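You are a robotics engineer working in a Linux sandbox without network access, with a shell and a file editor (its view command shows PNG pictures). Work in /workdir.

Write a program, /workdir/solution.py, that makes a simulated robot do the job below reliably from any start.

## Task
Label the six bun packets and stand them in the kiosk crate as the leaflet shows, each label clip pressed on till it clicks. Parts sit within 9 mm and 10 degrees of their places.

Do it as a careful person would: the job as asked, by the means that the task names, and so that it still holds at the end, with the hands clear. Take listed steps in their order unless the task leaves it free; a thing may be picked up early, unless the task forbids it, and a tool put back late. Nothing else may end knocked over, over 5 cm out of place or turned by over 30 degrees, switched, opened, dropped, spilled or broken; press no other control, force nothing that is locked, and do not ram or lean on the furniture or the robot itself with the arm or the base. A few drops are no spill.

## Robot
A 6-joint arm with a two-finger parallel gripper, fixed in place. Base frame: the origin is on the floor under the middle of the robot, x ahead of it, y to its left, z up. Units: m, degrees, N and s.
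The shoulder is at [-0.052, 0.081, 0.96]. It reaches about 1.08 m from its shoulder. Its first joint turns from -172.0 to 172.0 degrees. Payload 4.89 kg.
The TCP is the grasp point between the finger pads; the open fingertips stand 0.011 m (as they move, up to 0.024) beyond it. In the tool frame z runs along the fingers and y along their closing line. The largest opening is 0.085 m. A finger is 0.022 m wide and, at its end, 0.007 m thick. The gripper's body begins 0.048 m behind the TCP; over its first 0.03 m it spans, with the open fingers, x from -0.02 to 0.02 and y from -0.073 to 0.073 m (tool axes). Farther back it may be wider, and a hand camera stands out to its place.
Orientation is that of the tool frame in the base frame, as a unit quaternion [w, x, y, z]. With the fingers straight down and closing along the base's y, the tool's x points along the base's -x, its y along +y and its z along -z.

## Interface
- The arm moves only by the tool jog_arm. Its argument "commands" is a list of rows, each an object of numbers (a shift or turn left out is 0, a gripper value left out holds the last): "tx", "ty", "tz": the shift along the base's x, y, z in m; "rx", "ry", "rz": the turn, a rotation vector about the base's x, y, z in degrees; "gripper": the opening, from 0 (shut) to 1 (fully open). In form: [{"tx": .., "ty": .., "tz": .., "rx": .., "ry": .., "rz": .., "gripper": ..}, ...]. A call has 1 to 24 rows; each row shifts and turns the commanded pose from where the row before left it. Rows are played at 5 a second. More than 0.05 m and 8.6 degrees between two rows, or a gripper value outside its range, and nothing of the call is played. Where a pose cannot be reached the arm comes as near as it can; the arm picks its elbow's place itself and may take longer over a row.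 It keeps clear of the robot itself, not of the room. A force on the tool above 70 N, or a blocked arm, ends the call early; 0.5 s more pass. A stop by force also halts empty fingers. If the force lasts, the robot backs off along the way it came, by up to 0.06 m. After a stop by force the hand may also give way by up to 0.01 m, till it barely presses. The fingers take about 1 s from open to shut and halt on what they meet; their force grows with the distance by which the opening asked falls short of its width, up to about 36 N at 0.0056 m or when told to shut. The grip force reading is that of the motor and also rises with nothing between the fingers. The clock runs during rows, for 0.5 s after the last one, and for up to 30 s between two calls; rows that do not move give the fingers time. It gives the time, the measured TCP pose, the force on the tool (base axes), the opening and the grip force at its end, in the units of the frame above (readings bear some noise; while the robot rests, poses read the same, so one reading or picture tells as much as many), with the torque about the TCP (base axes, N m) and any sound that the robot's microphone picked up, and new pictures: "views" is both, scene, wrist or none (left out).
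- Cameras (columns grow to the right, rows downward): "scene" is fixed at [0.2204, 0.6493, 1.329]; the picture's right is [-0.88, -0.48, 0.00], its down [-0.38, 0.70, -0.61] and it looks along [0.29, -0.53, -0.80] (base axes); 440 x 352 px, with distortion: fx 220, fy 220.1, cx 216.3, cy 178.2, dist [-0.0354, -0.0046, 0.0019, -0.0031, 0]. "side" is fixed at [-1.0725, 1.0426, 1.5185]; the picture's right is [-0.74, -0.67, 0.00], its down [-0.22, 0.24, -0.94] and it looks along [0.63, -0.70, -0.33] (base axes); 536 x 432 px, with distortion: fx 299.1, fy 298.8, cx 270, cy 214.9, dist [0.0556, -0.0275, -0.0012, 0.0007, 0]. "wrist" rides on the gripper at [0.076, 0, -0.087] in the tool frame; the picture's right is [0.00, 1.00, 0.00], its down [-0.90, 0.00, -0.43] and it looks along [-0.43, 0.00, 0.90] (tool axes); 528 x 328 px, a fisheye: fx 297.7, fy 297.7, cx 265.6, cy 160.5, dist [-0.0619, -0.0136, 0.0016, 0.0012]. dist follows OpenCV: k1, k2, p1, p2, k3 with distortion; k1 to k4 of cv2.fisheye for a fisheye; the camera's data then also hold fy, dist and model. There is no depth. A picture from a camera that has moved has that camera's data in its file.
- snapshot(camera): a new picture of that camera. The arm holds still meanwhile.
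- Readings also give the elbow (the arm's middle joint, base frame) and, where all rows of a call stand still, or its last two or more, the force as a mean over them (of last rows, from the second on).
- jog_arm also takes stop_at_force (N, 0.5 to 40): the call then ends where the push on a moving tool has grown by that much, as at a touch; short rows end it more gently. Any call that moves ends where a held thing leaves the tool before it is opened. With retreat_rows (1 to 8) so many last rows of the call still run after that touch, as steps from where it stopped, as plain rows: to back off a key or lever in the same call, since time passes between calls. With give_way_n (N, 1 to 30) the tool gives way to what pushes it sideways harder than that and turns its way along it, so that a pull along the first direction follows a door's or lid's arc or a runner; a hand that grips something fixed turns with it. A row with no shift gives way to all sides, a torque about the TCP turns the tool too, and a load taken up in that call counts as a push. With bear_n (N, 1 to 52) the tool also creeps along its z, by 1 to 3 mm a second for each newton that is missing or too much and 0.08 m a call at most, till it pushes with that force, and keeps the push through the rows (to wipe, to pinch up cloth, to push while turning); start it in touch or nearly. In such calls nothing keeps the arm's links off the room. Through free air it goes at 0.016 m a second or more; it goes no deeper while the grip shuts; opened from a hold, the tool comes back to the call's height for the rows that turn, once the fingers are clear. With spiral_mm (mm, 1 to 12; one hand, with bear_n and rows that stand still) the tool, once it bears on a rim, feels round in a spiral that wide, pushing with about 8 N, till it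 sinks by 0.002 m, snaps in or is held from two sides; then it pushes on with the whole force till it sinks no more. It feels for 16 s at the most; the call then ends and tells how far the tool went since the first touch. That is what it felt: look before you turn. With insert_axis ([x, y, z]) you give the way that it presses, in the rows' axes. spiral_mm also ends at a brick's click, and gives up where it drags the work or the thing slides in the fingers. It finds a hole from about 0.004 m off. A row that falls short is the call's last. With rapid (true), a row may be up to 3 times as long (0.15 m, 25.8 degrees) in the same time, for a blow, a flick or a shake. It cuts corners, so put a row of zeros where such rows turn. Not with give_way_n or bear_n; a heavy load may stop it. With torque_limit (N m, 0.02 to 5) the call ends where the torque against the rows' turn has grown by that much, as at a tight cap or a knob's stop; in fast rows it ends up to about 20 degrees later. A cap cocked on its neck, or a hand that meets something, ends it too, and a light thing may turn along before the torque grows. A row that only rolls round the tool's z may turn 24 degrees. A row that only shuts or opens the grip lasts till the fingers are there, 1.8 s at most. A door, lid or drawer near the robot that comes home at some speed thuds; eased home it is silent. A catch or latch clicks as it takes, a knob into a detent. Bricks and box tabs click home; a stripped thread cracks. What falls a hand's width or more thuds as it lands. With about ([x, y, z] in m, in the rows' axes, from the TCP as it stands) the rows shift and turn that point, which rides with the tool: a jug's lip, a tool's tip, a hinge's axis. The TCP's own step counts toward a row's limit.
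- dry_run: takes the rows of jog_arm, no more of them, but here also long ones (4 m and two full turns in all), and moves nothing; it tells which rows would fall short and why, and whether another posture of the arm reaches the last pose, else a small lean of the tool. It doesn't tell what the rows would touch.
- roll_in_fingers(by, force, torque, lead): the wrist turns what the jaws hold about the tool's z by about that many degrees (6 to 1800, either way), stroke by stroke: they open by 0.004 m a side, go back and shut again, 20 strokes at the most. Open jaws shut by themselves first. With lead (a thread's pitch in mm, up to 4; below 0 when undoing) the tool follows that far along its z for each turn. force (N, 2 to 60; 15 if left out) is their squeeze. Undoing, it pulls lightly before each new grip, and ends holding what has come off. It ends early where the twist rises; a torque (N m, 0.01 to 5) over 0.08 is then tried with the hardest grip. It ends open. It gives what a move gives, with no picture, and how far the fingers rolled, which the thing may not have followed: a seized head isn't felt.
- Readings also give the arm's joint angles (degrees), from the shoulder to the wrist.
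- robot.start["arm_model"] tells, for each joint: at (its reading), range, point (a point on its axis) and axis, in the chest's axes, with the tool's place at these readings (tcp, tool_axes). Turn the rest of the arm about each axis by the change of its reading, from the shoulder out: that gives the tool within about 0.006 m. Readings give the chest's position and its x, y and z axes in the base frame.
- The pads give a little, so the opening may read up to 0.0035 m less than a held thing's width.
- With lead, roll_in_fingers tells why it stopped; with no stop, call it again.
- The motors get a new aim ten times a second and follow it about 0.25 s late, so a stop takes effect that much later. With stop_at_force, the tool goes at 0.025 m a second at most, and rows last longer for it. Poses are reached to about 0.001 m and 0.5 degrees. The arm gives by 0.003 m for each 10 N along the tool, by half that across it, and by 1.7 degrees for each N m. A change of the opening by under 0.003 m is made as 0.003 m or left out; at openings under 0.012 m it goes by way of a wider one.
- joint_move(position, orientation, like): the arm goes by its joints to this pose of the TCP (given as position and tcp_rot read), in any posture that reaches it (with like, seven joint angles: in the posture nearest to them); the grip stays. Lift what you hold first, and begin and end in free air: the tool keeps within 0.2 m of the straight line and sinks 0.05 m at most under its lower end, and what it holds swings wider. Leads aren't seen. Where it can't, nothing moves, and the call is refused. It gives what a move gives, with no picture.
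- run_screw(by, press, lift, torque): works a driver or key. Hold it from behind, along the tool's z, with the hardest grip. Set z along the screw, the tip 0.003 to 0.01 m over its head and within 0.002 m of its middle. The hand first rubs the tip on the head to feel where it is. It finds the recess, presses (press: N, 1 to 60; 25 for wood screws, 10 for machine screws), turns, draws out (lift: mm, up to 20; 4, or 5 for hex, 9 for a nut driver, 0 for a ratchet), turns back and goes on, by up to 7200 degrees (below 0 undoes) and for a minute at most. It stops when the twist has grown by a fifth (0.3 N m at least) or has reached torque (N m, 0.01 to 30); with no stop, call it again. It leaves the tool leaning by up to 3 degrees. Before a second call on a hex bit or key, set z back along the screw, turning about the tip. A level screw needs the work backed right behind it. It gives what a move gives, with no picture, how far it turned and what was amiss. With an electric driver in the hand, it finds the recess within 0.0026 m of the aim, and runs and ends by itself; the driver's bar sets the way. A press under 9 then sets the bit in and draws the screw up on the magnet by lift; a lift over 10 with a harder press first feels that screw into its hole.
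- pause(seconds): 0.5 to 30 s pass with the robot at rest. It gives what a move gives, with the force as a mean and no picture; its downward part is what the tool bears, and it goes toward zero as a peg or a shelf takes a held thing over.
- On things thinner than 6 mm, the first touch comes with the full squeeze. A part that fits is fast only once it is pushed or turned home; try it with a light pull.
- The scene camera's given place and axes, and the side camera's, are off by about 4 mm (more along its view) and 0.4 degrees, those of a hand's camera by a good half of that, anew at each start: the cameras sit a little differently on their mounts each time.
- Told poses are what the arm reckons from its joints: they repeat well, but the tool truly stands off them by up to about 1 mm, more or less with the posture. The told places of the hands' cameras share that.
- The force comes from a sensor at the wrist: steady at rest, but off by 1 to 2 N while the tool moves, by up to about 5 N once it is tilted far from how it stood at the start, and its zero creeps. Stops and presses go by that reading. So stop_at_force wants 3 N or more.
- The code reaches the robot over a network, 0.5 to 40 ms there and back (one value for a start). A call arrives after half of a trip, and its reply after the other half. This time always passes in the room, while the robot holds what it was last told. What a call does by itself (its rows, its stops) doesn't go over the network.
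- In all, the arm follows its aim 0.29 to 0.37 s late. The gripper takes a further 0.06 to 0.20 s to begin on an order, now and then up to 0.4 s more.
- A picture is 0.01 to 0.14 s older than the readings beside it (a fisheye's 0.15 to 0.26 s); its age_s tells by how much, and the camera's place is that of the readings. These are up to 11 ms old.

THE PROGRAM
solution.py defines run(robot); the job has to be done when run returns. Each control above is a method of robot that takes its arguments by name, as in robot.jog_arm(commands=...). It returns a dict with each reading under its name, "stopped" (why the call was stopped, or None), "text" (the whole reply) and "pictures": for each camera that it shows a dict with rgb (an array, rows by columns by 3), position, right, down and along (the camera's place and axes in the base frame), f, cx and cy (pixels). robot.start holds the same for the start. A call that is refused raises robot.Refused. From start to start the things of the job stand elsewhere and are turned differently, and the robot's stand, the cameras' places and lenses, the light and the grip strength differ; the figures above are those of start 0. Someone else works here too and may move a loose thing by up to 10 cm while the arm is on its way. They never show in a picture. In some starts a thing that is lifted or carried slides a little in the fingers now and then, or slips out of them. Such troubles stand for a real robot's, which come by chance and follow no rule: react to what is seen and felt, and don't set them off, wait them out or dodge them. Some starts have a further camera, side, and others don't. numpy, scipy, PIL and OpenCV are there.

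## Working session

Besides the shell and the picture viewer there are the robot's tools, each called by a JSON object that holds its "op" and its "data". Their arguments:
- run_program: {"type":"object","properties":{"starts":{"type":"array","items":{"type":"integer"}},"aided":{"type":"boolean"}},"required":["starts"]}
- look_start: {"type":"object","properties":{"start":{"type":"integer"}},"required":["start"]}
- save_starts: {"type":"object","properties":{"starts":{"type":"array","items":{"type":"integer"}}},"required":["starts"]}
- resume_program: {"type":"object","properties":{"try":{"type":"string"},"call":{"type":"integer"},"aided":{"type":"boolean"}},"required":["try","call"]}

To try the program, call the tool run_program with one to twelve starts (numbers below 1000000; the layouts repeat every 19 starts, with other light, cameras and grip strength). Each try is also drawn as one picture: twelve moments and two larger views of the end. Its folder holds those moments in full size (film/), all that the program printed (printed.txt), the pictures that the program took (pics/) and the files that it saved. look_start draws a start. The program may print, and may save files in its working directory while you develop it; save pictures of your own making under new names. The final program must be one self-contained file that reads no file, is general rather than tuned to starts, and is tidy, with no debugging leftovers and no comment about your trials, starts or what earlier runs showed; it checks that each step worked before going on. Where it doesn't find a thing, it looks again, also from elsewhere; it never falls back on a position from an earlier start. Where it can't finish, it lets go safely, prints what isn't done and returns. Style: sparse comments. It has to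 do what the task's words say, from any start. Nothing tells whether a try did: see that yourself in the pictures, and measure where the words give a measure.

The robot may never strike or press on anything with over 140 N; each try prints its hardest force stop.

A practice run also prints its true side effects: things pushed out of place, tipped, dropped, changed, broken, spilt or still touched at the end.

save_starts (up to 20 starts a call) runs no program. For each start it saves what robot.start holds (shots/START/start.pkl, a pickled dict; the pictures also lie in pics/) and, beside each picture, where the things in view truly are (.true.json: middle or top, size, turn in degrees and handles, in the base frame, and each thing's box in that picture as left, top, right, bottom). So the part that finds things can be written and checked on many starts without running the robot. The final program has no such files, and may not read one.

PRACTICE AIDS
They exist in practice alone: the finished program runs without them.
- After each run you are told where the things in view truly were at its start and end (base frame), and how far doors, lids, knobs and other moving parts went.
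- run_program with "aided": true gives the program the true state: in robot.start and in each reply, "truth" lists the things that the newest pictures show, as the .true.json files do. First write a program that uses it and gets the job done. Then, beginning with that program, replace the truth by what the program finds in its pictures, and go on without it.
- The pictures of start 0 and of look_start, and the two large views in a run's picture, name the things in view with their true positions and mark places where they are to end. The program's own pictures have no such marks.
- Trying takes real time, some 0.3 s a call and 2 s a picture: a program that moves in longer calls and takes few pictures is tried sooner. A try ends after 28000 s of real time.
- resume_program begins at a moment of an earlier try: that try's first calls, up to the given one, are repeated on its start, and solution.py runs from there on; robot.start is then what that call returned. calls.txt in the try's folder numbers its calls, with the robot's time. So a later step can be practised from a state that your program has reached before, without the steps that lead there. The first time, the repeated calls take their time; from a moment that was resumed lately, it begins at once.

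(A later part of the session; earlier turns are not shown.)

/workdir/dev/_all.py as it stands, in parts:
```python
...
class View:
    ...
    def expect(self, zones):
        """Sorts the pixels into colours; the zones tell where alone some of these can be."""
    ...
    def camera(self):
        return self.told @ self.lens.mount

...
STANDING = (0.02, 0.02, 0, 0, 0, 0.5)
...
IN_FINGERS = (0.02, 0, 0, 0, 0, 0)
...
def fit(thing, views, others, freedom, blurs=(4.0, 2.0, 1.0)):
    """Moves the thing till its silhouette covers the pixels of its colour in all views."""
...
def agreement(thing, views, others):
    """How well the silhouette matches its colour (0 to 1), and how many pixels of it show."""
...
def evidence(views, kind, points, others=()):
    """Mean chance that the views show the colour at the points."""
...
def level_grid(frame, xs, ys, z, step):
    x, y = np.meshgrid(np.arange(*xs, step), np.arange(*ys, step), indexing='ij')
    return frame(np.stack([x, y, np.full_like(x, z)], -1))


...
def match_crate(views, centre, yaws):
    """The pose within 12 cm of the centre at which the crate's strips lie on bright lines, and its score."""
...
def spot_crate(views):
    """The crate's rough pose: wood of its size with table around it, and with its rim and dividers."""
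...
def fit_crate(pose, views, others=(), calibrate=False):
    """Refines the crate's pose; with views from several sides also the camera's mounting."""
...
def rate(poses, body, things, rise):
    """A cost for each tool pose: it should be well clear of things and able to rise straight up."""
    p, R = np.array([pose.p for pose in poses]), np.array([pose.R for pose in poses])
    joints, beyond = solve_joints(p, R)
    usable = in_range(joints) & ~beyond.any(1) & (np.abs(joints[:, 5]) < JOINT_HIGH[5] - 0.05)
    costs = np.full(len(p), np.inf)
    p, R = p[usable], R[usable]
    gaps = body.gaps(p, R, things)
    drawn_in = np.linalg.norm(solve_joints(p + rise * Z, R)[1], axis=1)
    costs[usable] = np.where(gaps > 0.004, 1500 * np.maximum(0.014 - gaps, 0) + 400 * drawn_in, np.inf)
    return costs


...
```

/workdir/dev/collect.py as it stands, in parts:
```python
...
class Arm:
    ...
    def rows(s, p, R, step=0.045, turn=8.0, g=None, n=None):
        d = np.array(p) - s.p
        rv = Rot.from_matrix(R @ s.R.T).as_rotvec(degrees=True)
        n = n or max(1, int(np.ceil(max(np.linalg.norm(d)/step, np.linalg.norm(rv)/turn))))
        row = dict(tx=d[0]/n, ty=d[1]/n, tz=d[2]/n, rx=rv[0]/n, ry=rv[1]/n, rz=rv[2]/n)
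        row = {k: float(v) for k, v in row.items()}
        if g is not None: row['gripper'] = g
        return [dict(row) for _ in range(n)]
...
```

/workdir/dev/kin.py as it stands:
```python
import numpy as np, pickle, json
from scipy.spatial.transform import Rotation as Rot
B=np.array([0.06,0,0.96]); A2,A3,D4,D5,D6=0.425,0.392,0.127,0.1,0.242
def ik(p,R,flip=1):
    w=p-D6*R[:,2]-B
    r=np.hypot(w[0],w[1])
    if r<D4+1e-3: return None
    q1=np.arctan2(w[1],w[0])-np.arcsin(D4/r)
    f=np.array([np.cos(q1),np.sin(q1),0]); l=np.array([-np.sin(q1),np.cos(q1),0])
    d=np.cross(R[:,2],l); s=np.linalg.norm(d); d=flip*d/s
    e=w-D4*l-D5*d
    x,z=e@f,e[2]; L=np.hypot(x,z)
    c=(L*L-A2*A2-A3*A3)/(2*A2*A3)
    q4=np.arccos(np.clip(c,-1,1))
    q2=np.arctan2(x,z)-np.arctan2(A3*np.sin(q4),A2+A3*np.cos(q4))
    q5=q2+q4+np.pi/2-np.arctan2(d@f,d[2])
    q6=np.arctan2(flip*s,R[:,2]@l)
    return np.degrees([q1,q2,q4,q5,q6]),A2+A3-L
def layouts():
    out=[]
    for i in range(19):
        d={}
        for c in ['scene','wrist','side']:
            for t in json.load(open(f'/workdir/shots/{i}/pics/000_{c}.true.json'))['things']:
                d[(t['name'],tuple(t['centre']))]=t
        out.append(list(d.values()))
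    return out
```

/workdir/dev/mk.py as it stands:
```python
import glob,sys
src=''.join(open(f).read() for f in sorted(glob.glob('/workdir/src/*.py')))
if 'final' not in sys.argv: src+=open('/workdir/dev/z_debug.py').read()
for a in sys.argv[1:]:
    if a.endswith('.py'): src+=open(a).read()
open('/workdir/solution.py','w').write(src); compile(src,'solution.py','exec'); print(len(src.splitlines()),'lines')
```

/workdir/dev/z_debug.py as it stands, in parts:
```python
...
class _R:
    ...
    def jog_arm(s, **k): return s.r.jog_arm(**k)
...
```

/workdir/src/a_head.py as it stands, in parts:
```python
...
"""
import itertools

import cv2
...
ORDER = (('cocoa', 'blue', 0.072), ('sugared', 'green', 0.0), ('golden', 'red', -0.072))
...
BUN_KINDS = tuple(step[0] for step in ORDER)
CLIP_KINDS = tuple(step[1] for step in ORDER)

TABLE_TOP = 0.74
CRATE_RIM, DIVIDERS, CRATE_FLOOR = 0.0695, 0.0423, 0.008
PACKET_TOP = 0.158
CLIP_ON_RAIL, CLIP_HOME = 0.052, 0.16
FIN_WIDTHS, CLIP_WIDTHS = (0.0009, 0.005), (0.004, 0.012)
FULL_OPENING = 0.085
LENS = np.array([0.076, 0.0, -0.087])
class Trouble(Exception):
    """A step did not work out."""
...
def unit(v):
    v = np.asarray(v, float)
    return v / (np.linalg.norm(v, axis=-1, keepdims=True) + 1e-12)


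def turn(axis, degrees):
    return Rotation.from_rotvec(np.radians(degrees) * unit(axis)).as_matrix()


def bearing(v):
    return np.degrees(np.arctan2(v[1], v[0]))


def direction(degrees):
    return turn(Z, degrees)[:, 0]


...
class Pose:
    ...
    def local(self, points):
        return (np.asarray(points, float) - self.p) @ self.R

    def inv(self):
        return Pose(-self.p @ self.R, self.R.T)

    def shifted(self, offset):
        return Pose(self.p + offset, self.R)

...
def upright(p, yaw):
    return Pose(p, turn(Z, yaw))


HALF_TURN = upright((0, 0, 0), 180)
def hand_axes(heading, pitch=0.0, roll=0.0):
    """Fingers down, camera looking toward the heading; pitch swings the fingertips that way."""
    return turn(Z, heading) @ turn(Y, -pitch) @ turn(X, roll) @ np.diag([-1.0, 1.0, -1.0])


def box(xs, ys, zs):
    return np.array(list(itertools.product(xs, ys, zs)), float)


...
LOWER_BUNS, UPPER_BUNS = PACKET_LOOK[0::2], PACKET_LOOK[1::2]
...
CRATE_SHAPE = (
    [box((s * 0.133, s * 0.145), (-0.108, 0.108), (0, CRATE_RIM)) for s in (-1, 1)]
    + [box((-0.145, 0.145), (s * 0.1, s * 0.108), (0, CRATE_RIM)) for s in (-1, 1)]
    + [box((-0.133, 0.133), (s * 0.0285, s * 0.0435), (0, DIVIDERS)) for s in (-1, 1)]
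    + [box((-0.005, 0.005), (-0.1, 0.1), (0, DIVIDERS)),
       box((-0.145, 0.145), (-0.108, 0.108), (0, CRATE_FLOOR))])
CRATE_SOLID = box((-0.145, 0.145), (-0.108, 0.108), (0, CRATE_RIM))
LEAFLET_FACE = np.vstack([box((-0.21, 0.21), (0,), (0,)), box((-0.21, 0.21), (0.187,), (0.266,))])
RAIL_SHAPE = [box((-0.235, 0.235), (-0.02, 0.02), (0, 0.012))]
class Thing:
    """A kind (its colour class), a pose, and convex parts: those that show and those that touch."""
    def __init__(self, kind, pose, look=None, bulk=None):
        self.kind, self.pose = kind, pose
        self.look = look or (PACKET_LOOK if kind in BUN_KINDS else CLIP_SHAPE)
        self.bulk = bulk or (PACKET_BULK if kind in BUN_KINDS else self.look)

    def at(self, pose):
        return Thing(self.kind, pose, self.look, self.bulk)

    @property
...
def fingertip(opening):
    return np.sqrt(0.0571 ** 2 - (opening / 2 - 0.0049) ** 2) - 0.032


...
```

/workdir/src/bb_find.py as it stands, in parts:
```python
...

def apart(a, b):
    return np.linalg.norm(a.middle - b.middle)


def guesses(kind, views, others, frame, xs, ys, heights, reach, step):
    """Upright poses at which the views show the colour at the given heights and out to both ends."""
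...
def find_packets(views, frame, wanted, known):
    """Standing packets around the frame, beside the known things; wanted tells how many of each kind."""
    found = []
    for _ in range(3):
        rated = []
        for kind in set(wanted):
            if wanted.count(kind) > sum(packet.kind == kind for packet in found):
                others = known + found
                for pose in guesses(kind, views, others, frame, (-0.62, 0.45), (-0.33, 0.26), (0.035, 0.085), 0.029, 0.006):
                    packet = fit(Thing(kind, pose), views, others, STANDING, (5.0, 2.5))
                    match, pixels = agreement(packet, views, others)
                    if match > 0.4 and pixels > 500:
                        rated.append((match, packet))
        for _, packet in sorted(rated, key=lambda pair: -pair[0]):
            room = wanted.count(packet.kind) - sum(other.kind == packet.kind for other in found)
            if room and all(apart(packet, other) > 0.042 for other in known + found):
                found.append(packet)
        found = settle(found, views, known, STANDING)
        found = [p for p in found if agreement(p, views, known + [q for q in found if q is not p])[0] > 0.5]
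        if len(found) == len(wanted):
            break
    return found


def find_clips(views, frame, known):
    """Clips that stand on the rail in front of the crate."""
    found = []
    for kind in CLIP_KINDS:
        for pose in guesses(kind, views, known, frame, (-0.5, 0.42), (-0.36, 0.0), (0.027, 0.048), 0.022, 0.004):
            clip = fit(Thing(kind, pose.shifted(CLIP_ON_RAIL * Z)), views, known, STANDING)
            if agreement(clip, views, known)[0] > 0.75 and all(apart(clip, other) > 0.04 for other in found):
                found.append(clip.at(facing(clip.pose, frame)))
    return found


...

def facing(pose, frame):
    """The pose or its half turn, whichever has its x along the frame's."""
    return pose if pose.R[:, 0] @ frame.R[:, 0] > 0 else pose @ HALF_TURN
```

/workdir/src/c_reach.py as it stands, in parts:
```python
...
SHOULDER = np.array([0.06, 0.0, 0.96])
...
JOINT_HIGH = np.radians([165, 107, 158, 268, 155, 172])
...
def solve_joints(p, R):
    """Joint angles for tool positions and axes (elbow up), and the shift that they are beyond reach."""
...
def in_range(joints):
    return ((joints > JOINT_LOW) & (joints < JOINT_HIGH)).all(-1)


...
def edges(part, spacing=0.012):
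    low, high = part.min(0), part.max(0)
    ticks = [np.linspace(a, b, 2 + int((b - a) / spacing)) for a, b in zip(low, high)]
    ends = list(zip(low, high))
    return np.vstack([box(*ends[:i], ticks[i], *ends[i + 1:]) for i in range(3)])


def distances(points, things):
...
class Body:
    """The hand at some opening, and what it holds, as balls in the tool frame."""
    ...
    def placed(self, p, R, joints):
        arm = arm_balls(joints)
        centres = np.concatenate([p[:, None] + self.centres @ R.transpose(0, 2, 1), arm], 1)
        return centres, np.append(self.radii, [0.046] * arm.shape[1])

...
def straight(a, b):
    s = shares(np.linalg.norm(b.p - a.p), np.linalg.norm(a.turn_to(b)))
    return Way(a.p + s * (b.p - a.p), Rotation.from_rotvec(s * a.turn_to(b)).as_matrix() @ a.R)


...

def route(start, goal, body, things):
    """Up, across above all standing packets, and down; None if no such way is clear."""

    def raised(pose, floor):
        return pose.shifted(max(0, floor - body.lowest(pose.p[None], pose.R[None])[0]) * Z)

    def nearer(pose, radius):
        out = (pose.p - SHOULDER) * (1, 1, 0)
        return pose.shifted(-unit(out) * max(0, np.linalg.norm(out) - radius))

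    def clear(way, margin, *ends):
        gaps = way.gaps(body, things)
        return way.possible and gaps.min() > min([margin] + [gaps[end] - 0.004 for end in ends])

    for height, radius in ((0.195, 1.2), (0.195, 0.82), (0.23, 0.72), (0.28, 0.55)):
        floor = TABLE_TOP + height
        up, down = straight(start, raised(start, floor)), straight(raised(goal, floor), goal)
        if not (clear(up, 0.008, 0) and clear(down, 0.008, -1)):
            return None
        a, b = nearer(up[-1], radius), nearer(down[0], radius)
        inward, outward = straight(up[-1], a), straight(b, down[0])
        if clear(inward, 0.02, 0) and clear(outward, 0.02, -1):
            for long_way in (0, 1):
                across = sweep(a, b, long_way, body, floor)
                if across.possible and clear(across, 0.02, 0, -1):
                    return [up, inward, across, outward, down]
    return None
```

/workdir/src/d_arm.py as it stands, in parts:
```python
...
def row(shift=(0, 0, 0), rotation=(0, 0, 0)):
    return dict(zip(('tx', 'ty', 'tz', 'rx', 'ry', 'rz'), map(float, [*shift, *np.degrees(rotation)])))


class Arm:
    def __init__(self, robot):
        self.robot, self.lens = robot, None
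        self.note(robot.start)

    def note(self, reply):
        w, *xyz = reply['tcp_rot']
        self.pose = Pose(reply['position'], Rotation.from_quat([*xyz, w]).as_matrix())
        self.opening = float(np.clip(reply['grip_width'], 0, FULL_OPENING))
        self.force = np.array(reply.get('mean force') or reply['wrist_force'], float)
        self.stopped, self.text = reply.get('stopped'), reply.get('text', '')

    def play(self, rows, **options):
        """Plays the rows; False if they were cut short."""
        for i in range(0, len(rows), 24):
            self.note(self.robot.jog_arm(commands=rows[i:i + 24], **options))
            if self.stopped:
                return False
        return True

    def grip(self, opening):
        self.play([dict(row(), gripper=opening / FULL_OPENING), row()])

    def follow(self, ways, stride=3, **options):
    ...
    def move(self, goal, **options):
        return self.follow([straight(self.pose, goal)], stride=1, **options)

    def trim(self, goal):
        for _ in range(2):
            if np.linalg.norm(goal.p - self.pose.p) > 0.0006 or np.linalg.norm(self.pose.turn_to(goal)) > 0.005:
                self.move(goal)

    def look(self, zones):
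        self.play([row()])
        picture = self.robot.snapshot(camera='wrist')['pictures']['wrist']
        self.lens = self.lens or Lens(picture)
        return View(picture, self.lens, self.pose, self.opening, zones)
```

View /workdir/v/a.png

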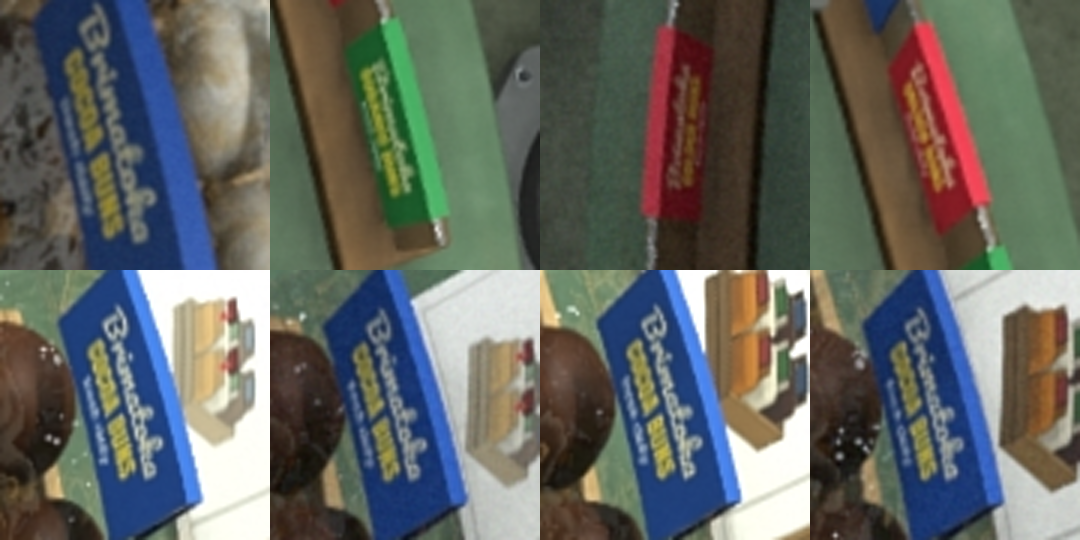

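```bash
cd /workdir && cp -r src dev/src_v1 && cat > src/e_plan.py <<'E'
# ---------------------------------------------------------------- choosing grips

HOVER, CELL_RISE = 0.045, 0.075

# The tool's pose in the thing's frame as the fingers shut, and once they have turned the thing.
Pinch = collections.namedtuple('Pinch', 'pose grip opening width cost')


def top_pinches(top, depth, opening, pitches, offsets, skews=(0,), rolls=(0,)):
    """Pinches of a thin upright part by its faces."""
    pinches = []
    for side, pitch, offset, skew, roll in itertools.product((0, 180), pitches, offsets, skews, rolls):
        tips = np.array([offset, 0, top - depth + 0.009 * abs(np.sin(np.radians(pitch)))])
        pose, grip = (Pose(tips - fingertip(0.003) * axes[:, 2], axes)
                      for axes in (hand_axes(side + skew, pitch, roll), hand_axes(side, pitch)))
        cost = 0.35 * abs(pitch) + 500 * abs(offset) + abs(skew) + 0.5 * abs(roll)
        pinches.append(Pinch(pose, grip, opening, 0.003, cost))
    return pinches


def end_pinches():
    """Pinches of a lying clip by its ends, aslant so that the hand can then stand it up."""
    pinches = []
    for side, pitch, rise in itertools.product((90, -90), (-60, -50, -40, 40, 50, 60), np.arange(0.002, 0.0085, 0.001)):
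        axes = hand_axes(side, pitch)
        grip = Pose((0, -np.sign(axes[1, 2]) * rise, -0.018) - fingertip(0.062) * axes[:, 2], axes)
        pinches.append(Pinch(grip, grip, 0.082, 0.062, 3000 * rise))
    return pinches


SQUARE = top_pinches(PACKET_TOP, 0.024, 0.034, range(-35, 36, 5), (0, -0.015, 0.015))
SKEWED = top_pinches(PACKET_TOP, 0.024, 0.07, range(-60, 61, 5), (0, -0.015, 0.015, -0.03, 0.03), range(-56, 57, 4))
SCOOPING = top_pinches(PACKET_TOP, 0.024, 0.03, range(-60, 61, 10), (0, -0.015, 0.015, -0.03, 0.03), rolls=range(-45, 46, 5))
ON_FACES = top_pinches(0, 0.019, 0.034, range(-35, 36, 5), (0, -0.01, 0.01))
SQUEEZED_IN = top_pinches(0, 0.019, 0.022, range(-50, 51, 10), (0, -0.01, 0.01), rolls=range(-30, 31, 5))
ON_ENDS = end_pinches()


def rate(poses, pinch, things):
    """A cost for each tool pose: it should be well clear of things and able to rise straight up."""
    p, R = np.array([pose.p for pose in poses]), np.array([pose.R for pose in poses])
    joints, beyond = solve_joints(p, R)
    usable = in_range(joints) & ~beyond.any(1) & (np.abs(joints[:, 5]) < JOINT_HIGH[5] - 0.05)
    costs = np.full(len(p), np.inf)
    p, R = p[usable], R[usable]
    gaps = Body(pinch.opening).gaps(p, R, things)
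    lowest = np.minimum(Body(pinch.opening).lowest(p, R), Body(pinch.width).lowest(p, R))
    drawn_in = np.linalg.norm(solve_joints(p + 0.08 * Z, R)[1], axis=1)
    costs[usable] = np.where((gaps > 0.004) & (lowest > TABLE_TOP + 0.0012),
                             1500 * np.maximum(0.014 - gaps, 0) + 400 * drawn_in, np.inf)
    return costs


def ranked(costs, count):
    return [i for i in np.argsort(costs)[:count] if np.isfinite(costs[i])]


class Transfer:
    """How the hand takes a thing, and where it sets it down."""

    def __init__(self, thing, pinch, place, cost):
        self.thing, self.pinch, self.place, self.cost = thing, pinch, place, cost
        self.load = thing.at(pinch.grip.inv())

    @property
    def pick(self):
        return self.thing.pose @ self.pinch.pose

    @property
    def hover(self):
        """Off the pick along the pinched faces: upward, or backward where these lie flat."""
        normal = self.thing.pose.R @ self.pinch.grip.R[:, 1]
        away = Z if abs(normal[2]) < 0.85 else -self.pick.R[:, 2]
        return self.pick.shifted(HOVER * unit(away - normal * (normal @ away)))

    def above(self, rise):
        return (self.place @ self.pinch.grip).shifted(rise * Z)

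    def clear(self, others, rise):
        pick, loaded = self.pick, Body(0.005, self.load)
        down, into = straight(self.hover, pick), straight(self.above(rise), self.above(0))
        if not (down.possible and into.possible and into.drawn_in < 0.0005):
            return False
        if down.gaps(Body(self.pinch.opening), others).min() < 0.003:
            return False
        if not self.thing.standing:
            return route(self.hover.shifted(0.1 * Z), self.above(rise), loaded, others, 0.01) is not None
        corners = self.thing.pose(np.vstack([edges(part) for part in self.thing.bulk]))
        room = min(0.005, distances(corners, others).min() - 0.008)
        return (loaded.gaps(pick.p[None], pick.R[None], others)[0] > room
                and route(pick, self.above(rise), loaded, others) is not None)


def plan_transfer(thing, pinches, places, others, rise):
    """The cheapest pinch and place (a pose with its cost) that leave a clear way, or None."""
    body = [thing.at(thing.pose, bulk=thing.bulk[:-1])] if thing.kind in BUN_KINDS else []
    costs = rate([thing.pose @ pinch.pose for pinch in pinches], pinches[0], others + body)
    costs += [pinch.cost for pinch in pinches]
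    best = None
    for k in ranked(costs, 100 if places else 0):
        if best and costs[k] + min(cost for _, cost in places) > best.cost - 2:
            break
        ends = rate([place @ pinches[k].grip for place, _ in places], pinches[k], others)
        ends += [costs[k] + cost for _, cost in places]
        plans = (Transfer(thing, pinches[k], places[j][0], ends[j]) for j in ranked(ends, 3))
        best = next((plan for plan in plans if (not best or plan.cost < best.cost - 2) and plan.clear(others, rise)), best)
    return best


E
python3 - <<'E'
p='/workdir/src/a_head.py'; s=open(p).read()
s=s.replace("import itertools\n","import collections\nimport itertools\nimport re\n")
s=s.replace('''    def at(self, pose):
        return Thing(self.kind, pose, self.look, self.bulk)
''','''    def at(self, pose, bulk=None):
        return Thing(self.kind, pose, self.look, bulk or self.bulk)

    @property
    def standing(self):
        return self.pose.tilt < 10
''')
s=s.replace("FIN_WIDTHS, CLIP_WIDTHS = (0.0009, 0.005), (0.004, 0.012)\n","")
open(p,'w').write(s)
p='/workdir/src/c_reach.py'; s=open(p).read()
s=s.replace("def route(start, goal, body, things):","def route(start, goal, body, things, slack=0.0):")
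s=s.replace("gaps.min() > min([margin] + [gaps[end] - 0.004 for end in ends])","gaps.min() + slack > min([margin] + [gaps[end] - 0.004 for end in ends])")
open(p,'w').write(s)
p='/workdir/src/d_arm.py'; s=open(p).read()
s=s.replace('''        self.robot, self.lens = robot, None
''','''        self.robot, self.lens, self.clicks = robot, None, 0
''')
s=s.replace('''        self.stopped, self.text = reply.get('stopped'), reply.get('text', '')
''','''        self.stopped, self.text = reply.get('stopped'), reply.get('text', '')
        self.clicks += bool(re.search('heard:.*(snap|click)', self.text))
''')
s=s.replace('''            self.note(self.robot.jog_arm(commands=rows[i:i + 24], **options))
            if self.stopped:
''','''            try:
                self.note(self.robot.jog_arm(commands=rows[i:i + 24], **options))
            except self.robot.Refused as refusal:
                raise Trouble(f'a move was refused ({refusal})') from None
            if 'left the tool' in self.text:
                raise Trouble('something slipped out of the fingers')
            if self.stopped:
''')
open(p,'w').write(s)
E
cat > src/f_job.py <<'E'
# ---------------------------------------------------------------- what stands where

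# Camera positions about the crate, with the heading relative to its y and the pitch.
SURVEY = (((0.08, -0.14, 0.38), 40, 5), ((0.12, -0.2, 0.41), -15, 20), ((0.0, -0.2, 0.41), 0, 8),
          ((-0.05, -0.3, 0.31), 0, 0), ((-0.28, -0.2, 0.41), 0, 15), ((-0.15, -0.08, 0.38), -70, 5))
SEARCH_POINTS = ((-0.3, 0.1, 0), (0.22, 0, 0), (0, -0.16, 0), (0, 0.13, 0), (-0.55, 0.1, 0))
CELLS = {(x, y): (buns, colour) for buns, colour, y in ORDER for x in COLUMNS}


def fixtures(site, leaflet):
    """Room kept free for the tray rack, the label feeder and the leaflet."""
    return [Thing('grey', site, [box((0.4, 1.0), (0.02, 0.7), (-0.5, 1.2)),
                                 box((-0.61, -0.46), (-0.125, 0.025), (0, 0.08))]),
            Thing('paper', leaflet @ Pose(R=turn(X, -35)), [box((-0.215, 0.215), (0, 0.2), (0, 0.335))])]


class Scene:
    """The things on the table, kept up to date with the hand camera."""

    def __init__(self, arm):
        self.arm = arm
        self.site = self.crate = self.load = self.last_grip = None
        self.rail, self.fixtures, self.loose = [], [], []
        self.placed, self.labelled = {}, {}
        self.zones, self.views = {}, []

    def settled(self):
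        return [thing for thing in (self.crate, *self.rail, *self.placed.values(), *self.labelled.values()) if thing]

    def things(self, *without):
        return [thing for thing in self.settled() + self.loose if thing not in without]

    def obstacles(self, *without):
        return self.things(*without) + self.fixtures

    def cell(self, key):
        return self.crate.pose @ Pose((*key, CRATE_FLOOR))

    def missing(self):
        kinds = [kind for pair in CELLS.values() for kind in pair]
        for thing in (*self.placed.values(), *self.labelled.values(), *self.loose):
            kinds.remove(thing.kind)
        return kinds

    def go(self, goal):
        body, obstacles = Body(self.arm.opening, self.load), self.obstacles()
        for slack in (0, 0.007, 0.014):
            ways = route(self.arm.pose, goal, body, obstacles, slack)
            if ways:
                if not self.arm.follow(ways, 2 if self.load else 3) or np.linalg.norm(self.arm.pose.p - ways[-1].p[-1]) > 0.01:
                    raise Trouble('the arm did not arrive')
                return
        raise Trouble('there is no clear way')

    def look_from(self, eye, heading, pitch):
        axes = hand_axes(heading, pitch)
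        self.go(Pose(eye - axes @ LENS, axes))
        return self.arm.look(self.zones)

    def look_at_crate(self, eye, heading, pitch):
        return self.look_from(self.crate.pose(eye), self.crate.pose.yaw + 90 + heading, pitch)

    def look_around(self, point, height):
        """Views of the point from that height above the table, from the sides that the arm can get to."""
        views = []
        for side in (0, 50, 110, -50, -110):
            heading = bearing(point - SHOULDER) + side
            for pitch in (5, 20, 35):
                axes = hand_axes(heading, pitch)
                gaze = axes @ (-0.25, 0, 0.97)
                eye = point + gaze * (TABLE_TOP + height - point[2]) / gaze[2]
                goal = Pose(eye - axes @ LENS, axes)
                ways = route(self.arm.pose, goal, Body(self.arm.opening), self.obstacles())
                if ways and np.linalg.norm(ways[-1].p[-1] - goal.p) < 0.02 and ways[-1].gaps(Body(self.arm.opening), self.obstacles())[-1] > 0.02:
                    views.append(self.look_from(eye, heading, pitch))
                    break
        return views

    def locate_crate(self):
        views = []
        for heading in (55, 15, 90, -25, 35, 125, -60):
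            views.append(self.look_from(0.42 * direction(heading) + 1.22 * Z, heading, 22))
            pose = spot_crate(views) if len(views) > 1 else None
            if pose:
                self.site, self.crate = pose, Thing('wood', pose, CRATE_SHAPE)
                self.fixtures = fixtures(pose, pose @ Pose((0, 0.15, 0)))
                self.zones = colour_zones(pose, pose, None)
                return
        raise Trouble('the crate is not in sight')

    def track_crate(self):
        before = self.crate.pose
        score, pose = match_crate(self.views, before.p, before.yaw + np.arange(-30, 31, 2))
        if score < 0.25:
            self.crate = None
            raise Trouble('the crate is not where it was')
        pose = fit_crate(pose, self.views, self.things(self.crate), calibrate=not self.rail)[0]
        self.crate = self.crate.at(pose)
        for thing in (*self.placed.values(), *self.labelled.values()):
            thing.pose = pose @ before.inv() @ thing.pose

    def sort_out(self):
        """Finds the clips on the rail, and the packets that stand in their cells or on the table."""
        views, self.loose = self.views, []
        rail = self.rail
        self.rail = []
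        self.loose = find_clips(views, self.site, self.missing(), self.things())
        self.rail = [rail_under(self.loose)] if len(self.loose) > 3 else rail
        for key, (kind, _) in CELLS.items():
            if key not in self.placed and kind in self.missing():
                packet = find_in_cell(kind, self.cell(key), views, self.things())
                if packet:
                    self.placed[key] = packet
        self.loose += find_packets(views, self.site, [kind for kind in self.missing() if kind in BUN_KINDS], self.things())

    def survey(self):
        if not self.crate:
            self.locate_crate()
        self.arm.grip(FULL_OPENING)
        self.views = [self.look_at_crate(*place) for place in SURVEY]
        self.track_crate()
        leaflet = find_leaflet(self.views, self.site, self.settled())
        self.fixtures, self.zones = fixtures(self.site, leaflet), colour_zones(self.site, self.crate.pose, leaflet)
        for view in self.views:
            view.expect(self.zones)
        self.sort_out()
        points = list(self.site(SEARCH_POINTS))
        if self.last_grip:
            points.insert(0, np.append(self.last_grip.p[:2], TABLE_TOP))
        for point in points:
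            if self.missing():
                self.search(point)

    def search(self, point):
        """Looks for the missing things in any pose: where their colour shows, or else at the point."""
        spots = [colour_spot(kind, self.views, self.site, self.things()) for kind in dict.fromkeys(self.missing())]
        self.views += self.look_around(next((spot for spot in spots if spot is not None), point), 0.3)
        self.sort_out()
        for kind in self.missing():
            stray = find_stray(kind, self.views, self.site, self.things())
            if stray:
                self.loose.append(stray)

    def confirm(self, view, *without):
        """Trouble if the view shows that a loose thing has been moved."""
        load = [self.load.at(view.hand @ self.load.pose)] if self.load else []
        for thing in self.loose:
            match, pixels = agreement(thing, [view], self.things(thing) + load)
            if thing not in without and thing.standing and pixels > 400 and match < 0.3:
                raise Trouble(f'a {thing.name} has been moved')

    def confirm_crate(self, view):
        load = self.load.at(view.hand @ self.load.pose)
        pose, hits, marks = fit_crate(self.crate.pose, [view], self.things(self.crate) + [load])
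        if marks > 15 and (hits < 0.72 * marks or np.linalg.norm(pose.p - self.crate.pose.p) > 0.0035):
            raise Trouble('the crate has been moved')

    def sight(self, thing, view):
        """The standing thing's pose in a fresh view; Trouble if it is not where it was."""
        others = self.things(thing)
        if thing in self.placed.values():
            others.append(Thing(thing.kind, thing.pose, LOWER_BUNS))
            thing = Thing(thing.kind, thing.pose, UPPER_BUNS)
        now = fit(thing, [view], others, STANDING)
        match, pixels = agreement(now, [view], others)
        aside = np.linalg.norm(np.cross(unit(thing.middle - view.camera.p), now.middle - thing.middle))
        if pixels and (match < 0.35 or aside > 0.014):
            raise Trouble(f'a {thing.name} has been moved')
        return now.pose

    def free_spots(self, thing):
        """Upright poses on the bare table within easy reach, each with a cost."""
        grid = level_grid(self.site, (-0.7, 0.4), (-0.3, 0.35), 0, 0.01)
        bare = ndimage.uniform_filter(evidence(self.views, 'table', grid, self.things()), 15)
        grid, bare = grid[::2, ::2].reshape(-1, 3), bare[::2, ::2].ravel()
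        room = np.min([distances(grid + z * Z, self.obstacles(thing)) for z in (0.01, 0.05)], 0)
        far = np.linalg.norm((grid - SHOULDER)[:, :2], axis=1)
        costs = 500 * np.maximum(0.11 - room, 0) + 40 * (1 - bare) + 200 * np.maximum(far - 0.83, 0)
        costs += 200 * np.maximum(-0.13 - self.site.local(grid)[:, 1], 0)
        costs[(room < 0.075) | (bare < 0.7) | (far > 0.93)] = np.inf
        foot = np.vstack(thing.bulk)[:, 2].min()
        return [(upright(grid[i] - foot * Z, bearing(grid[i] - SHOULDER) + angle + flip), costs[i] + abs(angle) * 0.05)
                for i in ranked(costs, 60) for angle in (-30, 0, 30) for flip in (0, 180)]


# ---------------------------------------------------------------- the job

class Job(Scene):
    def __init__(self, robot):
        super().__init__(Arm(robot))
        self.origin, self.wary = None, False

    def holding(self):
        return self.load is not None and self.arm.opening > 0.0009

    def take(self, plan):
        """Looks once more from close by, and pinches the thing."""
        arm, thing, pinch = self.arm, plan.thing, plan.pinch
        arm.grip(pinch.opening)
        self.go(plan.hover)
        view = arm.look(self.zones)
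        if self.wary:
            self.confirm(view, thing)
        if thing.standing:
            pose = self.sight(thing, view)
            # From a slanting view the distance is less sure than that of the survey.
            if -view.hand.R[2, 2] > np.cos(np.radians(22)):
                thing.pose = pose
        pick = plan.pick
        arm.move(plan.hover)
        if arm.move(pick, stop_at_force=5):
            arm.trim(pick)
        elif np.linalg.norm(arm.pose.p - pick.p) > 0.003:
            arm.move(plan.hover)
            raise Trouble('the fingers met something')
        if thing.kind in BUN_KINDS and not thing.standing:
            self.prop_up(plan)
        arm.grip(0)
        width = 0.002 if thing.kind in BUN_KINDS else max(pinch.width, 0.008)
        if not 0.45 * width < arm.opening < width + 0.004:
            arm.grip(pinch.opening)
            arm.move(arm.pose.shifted(plan.hover.p - pick.p))
            raise Trouble(f'the grip missed a {thing.name}')
        self.loose.remove(thing)
        self.load, self.origin = plan.load, pick if thing.standing else plan.above(0)

    def prop_up(self, plan):
        """Raises a fallen packet's fin between loose fingers till it lies along them."""
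        pick, fallen = plan.pick, plan.thing.pose
        foot = fallen((0, -0.021 * np.sign(fallen.R[2, 1]), 0))
        raised = Pose(foot, (pick @ plan.load.pose).R @ fallen.R.T) @ Pose(-foot) @ fallen
        self.arm.grip(0.016)
        self.arm.move(raised @ plan.pinch.grip, stop_at_force=6)

    def carry(self, plan, rise):
        """Brings the load above its place; returns the tool's pose there, allowing for a slide in the fingers."""
        self.go(plan.above(rise))
        view = self.arm.look(self.zones)
        if not self.holding():
            raise Trouble('something slipped out of the fingers')
        if self.wary:
            self.confirm(view)
            self.confirm_crate(view)
        expected = view.hand @ self.load.pose
        slide = expected.local(fit(self.load.at(expected), [view], [], IN_FINGERS).pose.p)[0]
        self.load = self.load.at(self.load.pose @ Pose((slide - np.clip(slide, -0.003, 0.003)) * X))
        return (plan.place @ self.load.pose.inv()).shifted(rise * Z)

    def lower(self, depth):
        """Straight down till a touch; returns how far the tool went."""
        top, steps = self.arm.pose.p[2], int(np.ceil(depth / 0.003))
        self.arm.play([row(-depth / steps * Z)] * steps, stop_at_force=4)
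        return top - self.arm.pose.p[2]

    def let_go(self):
        thing = self.load.at(self.arm.pose @ self.load.pose)
        self.arm.grip(min(self.arm.opening + 0.022, FULL_OPENING))
        self.load = None
        self.arm.move(self.arm.pose.shifted(HOVER * Z))
        return thing

    def set_down(self, plan, rise):
        above = self.carry(plan, rise)
        self.arm.trim(above)
        if self.lower(rise + 0.015) < rise - 0.024:
            self.arm.move(above)
            raise Trouble(f'a {plan.thing.name} did not go all the way down')
        thing = self.let_go()
        return thing.at(upright((*thing.pose.p[:2], plan.place.p[2]), thing.pose.yaw))

    def set_aside(self, thing):
        """Stands the thing on a free spot; False if the arm can't."""
        if thing.kind in BUN_KINDS:
            choices = (SKEWED, SQUARE) if thing.standing else (SCOOPING,)
        else:
            choices = (SQUEEZED_IN,) if thing.standing else (SQUEEZED_IN, ON_ENDS)
        spots, others = self.free_spots(thing), self.obstacles(thing)
        plan = next(filter(None, (plan_transfer(thing, pinches, spots, others, HOVER) for pinches in choices)), None)
        if plan:
            self.take(plan)
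            self.loose.append(self.set_down(plan, HOVER))
            if not thing.standing:
                self.survey()
        return bool(plan)

    def plan_into_cell(self, packet, key):
        places = [(self.cell(key), 0), (self.cell(key) @ HALF_TURN, 0)]
        return plan_transfer(packet, SQUARE, places, self.obstacles(packet), CELL_RISE)

    def plan_onto_fin(self, clip, key):
        clip.pose = facing(clip.pose, self.crate.pose)
        places = [(self.placed[key].pose @ Pose((0, 0, CLIP_HOME)), 0)]
        return plan_transfer(clip, ON_FACES, places, self.obstacles(clip), HOVER)

    def choose(self, kind, planner, key):
        """The best plan for a thing of the kind. Where there is none, it or a packet near it is first set aside."""
        for _ in range(4):
            mine = [thing for thing in self.loose if thing.kind == kind]
            if not mine:
                raise Trouble(f'no {NAMES[kind]} is in sight')
            plans = [planner(thing, key) for thing in mine if thing.standing]
            if any(plans):
                return min(filter(None, plans), key=lambda plan: plan.cost)
            near = [thing for thing in self.loose if thing.kind in (kind, *BUN_KINDS)]
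            near.sort(key=lambda thing: min(apart(thing, other) for other in mine))
            if not any(self.set_aside(thing) for thing in near[:len(mine) + 2]):
                break
        raise Trouble(f'no {NAMES[kind]} can be reached')

    def gather(self):
        """Brings nearer those packets that can't go straight into their row, before the crate fills."""
        for packet in sorted(self.loose, key=lambda thing: np.linalg.norm(thing.pose.p - SHOULDER)):
            keys = [key for key in CELLS if CELLS[key][0] == packet.kind and key not in self.placed]
            if keys and packet in self.loose and not (packet.standing and any(self.plan_into_cell(packet, key) for key in keys)):
                self.set_aside(packet)

    def fill(self, key):
        plan = self.choose(CELLS[key][0], self.plan_into_cell, key)
        self.take(plan)
        packet = self.set_down(plan, CELL_RISE)
        self.placed[key] = packet.at(facing(packet.pose, self.crate.pose))

    def straddle(self, above, across):
        """Lowers the clip over the fin till it meets its catch."""
        for side in (0, 0.004, -0.004, 0.008, -0.008):
            self.arm.trim(above.shifted(side * across))
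            if self.lower(HOVER + 0.005) > HOVER - 0.017:
                return
            self.arm.move(above.shifted(side * across))
        raise Trouble('a clip did not go over its fin')

    def push(self, clicks, limit):
        """Presses down in small steps till a click, the force or the clip's sliding; then eases off."""
        arm, depth = self.arm, 0.0
        top, rest = arm.pose.p[2], arm.force[2]
        while arm.clicks == clicks and arm.force[2] - rest < limit and top - arm.pose.p[2] < 0.008 and depth < 0.04:
            arm.play([row(-0.003 * Z), row(), row()])
            depth += 0.003
        arm.play([row((depth - top + arm.pose.p[2]) * Z), row()])

    def label(self, key):
        arm, packet = self.arm, self.placed[key]
        arm.grip(FULL_OPENING)
        view = self.look_at_crate((key[0], key[1] - 0.19, 0.28), 0, 20)
        if self.wary:
            self.confirm(view)
        packet.pose = packet.pose @ Pose(packet.pose.local(self.sight(packet, view).p) * X)
        plan = self.choose(CELLS[key][1], self.plan_onto_fin, key)
        self.take(plan)
        above, clicks = self.carry(plan, HOVER), arm.clicks
        self.straddle(above, plan.place.R[:, 1])
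        touch = arm.pose
        for shift, limit in ((0, 22), (0.003, 22), (-0.003, 22), (0.006, 22), (-0.006, 22), (0, 32), (0.009, 22), (-0.009, 22)):
            if arm.clicks == clicks and (shift or limit > 22):
                arm.move(arm.pose.shifted(0.004 * Z))
                arm.trim(touch.shifted(shift * plan.place.R[:, 0] + 0.004 * Z))
                self.lower(0.012)
            self.push(clicks, limit)
            if arm.clicks > clicks:
                self.labelled[key] = self.let_go().at(plan.place)
                return
        arm.move(above)
        raise Trouble('a clip did not click')

    def free_hand(self):
        """Puts back what the hand still holds, or else stands it on what is below."""
        self.last_grip = self.arm.pose
        try:
            if self.holding():
                self.go(self.origin.shifted(HOVER * Z))
                self.arm.trim(self.origin.shifted(HOVER * Z))
        except Trouble:
            self.last_grip = self.arm.pose
        try:
            if self.holding():
                self.lower(max(self.arm.pose.p[2] - self.origin.p[2], 0) + 0.015)
                self.loose.append(self.let_go())
        except Trouble:
            pass
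        self.load = None

    def open_steps(self):
        return [(step, (x, y)) for _, _, y in ORDER for step, done in ((self.fill, self.placed), (self.label, self.labelled))
                for x in COLUMNS if (x, y) not in done]

    def work(self):
        """Takes the steps in order. After a trouble it frees the hand, surveys the table anew and tries again."""
        failures, stale = 0, True
        while self.open_steps():
            try:
                self.wary = not stale
                if stale:
                    self.survey()
                    self.gather()
                step, key = self.open_steps()[0]
                step(key)
                failures, stale = 0, False
            except Trouble as trouble:
                self.free_hand()
                failures, stale = failures + 1, True
                if failures == 5:
                    return print(f'Stopped: {trouble}.')

    def finish(self):
        """Takes the hand clear and tells what is not done."""
        try:
            self.arm.grip(FULL_OPENING)
            views = [self.look_at_crate(*place) for place in SURVEY[2:4]] if self.crate else []
        except Trouble:
            views = []
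        for (x, y), kinds in CELLS.items():
            for kind, thing in zip(kinds, (self.placed.get((x, y)), self.labelled.get((x, y)))):
                match, pixels = agreement(thing, views, self.things(thing)) if thing else (0, 0)
                if not thing or (pixels > 400 and match < 0.15):
                    print(f"Not done: the {NAMES[kind]} on the {'right' if x > 0 else 'left'} is not in its place.")


def run(robot):
    job = Job(robot)
    job.work()
    job.finish()
E
python3 - <<'E'
p='/workdir/src/a_head.py'; s=open(p).read()
s=s.replace('''CLIP_KINDS = tuple(step[1] for step in ORDER)
''','''CLIP_KINDS = tuple(step[1] for step in ORDER)
NAMES = {kind: kind + (' packet' if kind in BUN_KINDS else ' clip') for kind in BUN_KINDS + CLIP_KINDS}
''')
s=s.replace("        self.kind, self.pose = kind, pose\n","        self.kind, self.pose, self.name = kind, pose, NAMES.get(kind)\n")
open(p,'w').write(s)
p='/workdir/src/bb_find.py'; s=open(p).read()
s=s.replace('''def apart(a, b):''','''AREA = (-0.72, 0.45), (-0.33, 0.42)


def apart(a, b):''')
s=s.replace("frame, (-0.62, 0.45), (-0.33, 0.26), (0.035","frame, *AREA, (0.035")
a=s.index("def find_clips"); b=s.index("def facing")
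s=s[:a]+'''def find_in_cell(kind, cell, views, known):
    """A packet that stands in the cell."""
    tops, others = Thing(kind, cell, UPPER_BUNS), known + [Thing(kind, cell, LOWER_BUNS)]
    if agreement(tops, views, others)[0] > 0.35:
        packet = fit(Thing(kind, cell), views, known, STANDING)
        if np.linalg.norm(packet.pose.p - cell.p) < 0.011 and agreement(packet, views, known)[0] > 0.5:
            return packet
    return None


def find_clips(views, frame, wanted, known):
    """Clips that stand on the rail in front of the crate."""
    found = []
    for kind in CLIP_KINDS:
        for pose in guesses(kind, views, known, frame, (-0.5, 0.42), (-0.36, 0.0), (0.027, 0.048), 0.022, 0.004):
            clip = fit(Thing(kind, pose.shifted(CLIP_ON_RAIL * Z)), views, known, STANDING)
            room = wanted.count(kind) - sum(other.kind == kind for other in found)
            if room and agreement(clip, views, known)[0] > 0.75 and all(apart(clip, other) > 0.04 for other in found):
                found.append(clip.at(facing(clip.pose, frame)))
    return found


def rail_under(clips):
    middle = np.mean([clip.pose.p for clip in clips], 0)
    return Thing('cocoa', upright((*middle[:2], TABLE_TOP), bearing(sum(clip.pose.R[:, 0] for clip in clips))), RAIL_SHAPE, RAIL_SHAPE)


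def colour_spot(kind, views, frame, known):
    return None


def find_stray(kind, views, frame, known):
    return None


def find_leaflet(views, frame, known):
    tries = [fit(Thing('paper', frame @ Pose((0, y, 0)), [LEAFLET_FACE]), views, known, (0.05, 0.02, 0, 0, 0, 0.1), (12, 6, 3))
             for y in (0.16, 0.21, 0.26)]
    return max(tries, key=lambda leaflet: agreement(leaflet, views, known)[0]).pose


def colour_zones(site, crate, leaflet):
    """Where colours are expected that others could be mistaken for."""
    behind = site(box((-0.35, 0.35), (0.12, 0.45), (0, 0.27)))
    return {'table': site(box((-1.2, 0.37), (-0.27, 0.47), (0,))), 'wood': crate(CRATE_SOLID),
            'pink': site(box((-0.95, -0.56), (-0.25, 0.4), (0, 0.02))),
            'paper': leaflet(np.vstack([LEAFLET_FACE, LEAFLET_FACE * (1, 1, 0)])) if leaflet else behind}


'''+s[b:]
open(p,'w').write(s)
E
cat dev/t18.py | head -40
```

```text
from L import *
from kin import layouts
import sys
CR={}
for i in range(10):
    T=pickle.load(open(f'/workdir/runs/009_start{i}/truth.pkl','rb')); CR[i]=things(T)
Ls=layouts()
for i in range(19):
    th=CR.get(i) or things([t for t in Ls[i] if 'size' in t])
    cr=[t for t in th if t.kind=='wood']
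    if not cr: print(i,'no crate'); continue
    cr=cr[0]; fx=fixtures(cr.pose); t0=time.time(); out=[]
    for p in [t for t in th if t.kind in BUN_KINDS and t.look is not RAIL_SHAPE]:
        y=ORDER[BUN_KINDS.index(p.kind)][2]; others=[t for t in th if t is not p]+fx
        pl=[plan_into_cell(p,cr.pose@Pose((x,y,CRATE_FLOOR)),others) for x in COLUMNS]
        s=f'{p.kind[:3]} '+'/'.join(f'{Pose(R=q.grip.R@np.diag([-1,1,-1])).tilt:.0f}' if q else '-' for q in pl)
        if not any(pl):
            grid=level_grid(cr.pose,(-0.6,0.28),(-0.18,0.3),0,0.02).reshape(-1,3)
            room=np.min([distances(grid+z*Z,others) for z in (0.01,0.05)],0); far=np.linalg.norm((grid-SHOULDER)[:,:2],axis=1)
            costs=500*np.maximum(0.11-room,0)+200*np.maximum(far-0.83,0); costs[(room<0.075)|(far>0.93)]=np.inf
            spots=[(upright(grid[k],bearing(grid[k]-SHOULDER)+a),costs[k]) for k in ranked(costs,60) for a in (-30,0,30)]
            q=plan_aside(p,spots,others)
            s+=f' ASIDE n={len(spots)//3} '+(f'tilt {Pose(R=q.grip.R@np.diag([-1,1,-1])).tilt:.0f} skew {wrap((q.pick@q.load.pose).yaw-p.pose.yaw,180):.0f} cam {"low" if q.pick.R[2,0]<0 else "top"}' if q else 'NONE')
        out.append(s)
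    print(i,round(time.time()-t0,1),' | '.join(out))
```

```bash
cd /workdir && wc -l src/*.py && ls -la src && python3 dev/mk.py final && tail -5 src/f_job.py && grep -n "def " src/bb_find.py src/e_plan.py
```

```text
  182 src/a_head.py
  358 src/b_vision.py
  110 src/bb_find.py
  172 src/c_reach.py
   63 src/d_arm.py
  109 src/e_plan.py
  421 src/f_job.py
 1415 total
total 84
drwxr-xr-x 2 agent agent  4096 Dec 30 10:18 .
drwxr-xr-x 9 agent agent  4096 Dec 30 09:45 ..
-rw-r--r-- 1 agent agent  6135 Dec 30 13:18 a_head.py
-rw-r--r-- 1 agent agent 17648 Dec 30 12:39 b_vision.py
-rw-r--r-- 1 agent agent  4893 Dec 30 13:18 bb_find.py
-rw-r--r-- 1 agent agent  7583 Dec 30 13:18 c_reach.py
-rw-r--r-- 1 agent agent  2708 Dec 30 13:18 d_arm.py
-rw-r--r-- 1 agent agent  5446 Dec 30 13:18 e_plan.py
-rw-r--r-- 1 agent agent 20114 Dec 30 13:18 f_job.py
1415 lines

def run(robot):
    job = Job(robot)
    job.work()
    job.finish()
src/bb_find.py:6:def apart(a, b):
src/bb_find.py:10:def guesses(kind, views, others, frame, xs, ys, heights, reach, step):
src/bb_find.py:25:def settle(things, views, fixed, freedom):
src/bb_find.py:33:def find_packets(views, frame, wanted, known):
src/bb_find.py:57:def find_in_cell(kind, cell, views, known):
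src/bb_find.py:67:def find_clips(views, frame, wanted, known):
src/bb_find.py:79:def rail_under(clips):
src/bb_find.py:84:def colour_spot(kind, views, frame, known):
src/bb_find.py:88:def find_stray(kind, views, frame, known):
src/bb_find.py:92:def find_leaflet(views, frame, known):
src/bb_find.py:98:def colour_zones(site, crate, leaflet):
src/bb_find.py:106:def facing(pose, frame):
src/e_plan.py:9:def top_pinches(top, depth, opening, pitches, offsets, skews=(0,), rolls=(0,)):
src/e_plan.py:21:def end_pinches():
src/e_plan.py:39:def rate(poses, pinch, things):
src/e_plan.py:54:def ranked(costs, count):
src/e_plan.py:61:    def __init__(self, thing, pinch, place, cost):
src/e_plan.py:66:    def pick(self):
src/e_plan.py:70:    def hover(self):
src/e_plan.py:76:    def above(self, rise):
src/e_plan.py:79:    def clear(self, others, rise):
src/e_plan.py:94:def plan_transfer(thing, pinches, places, others, rise):
```

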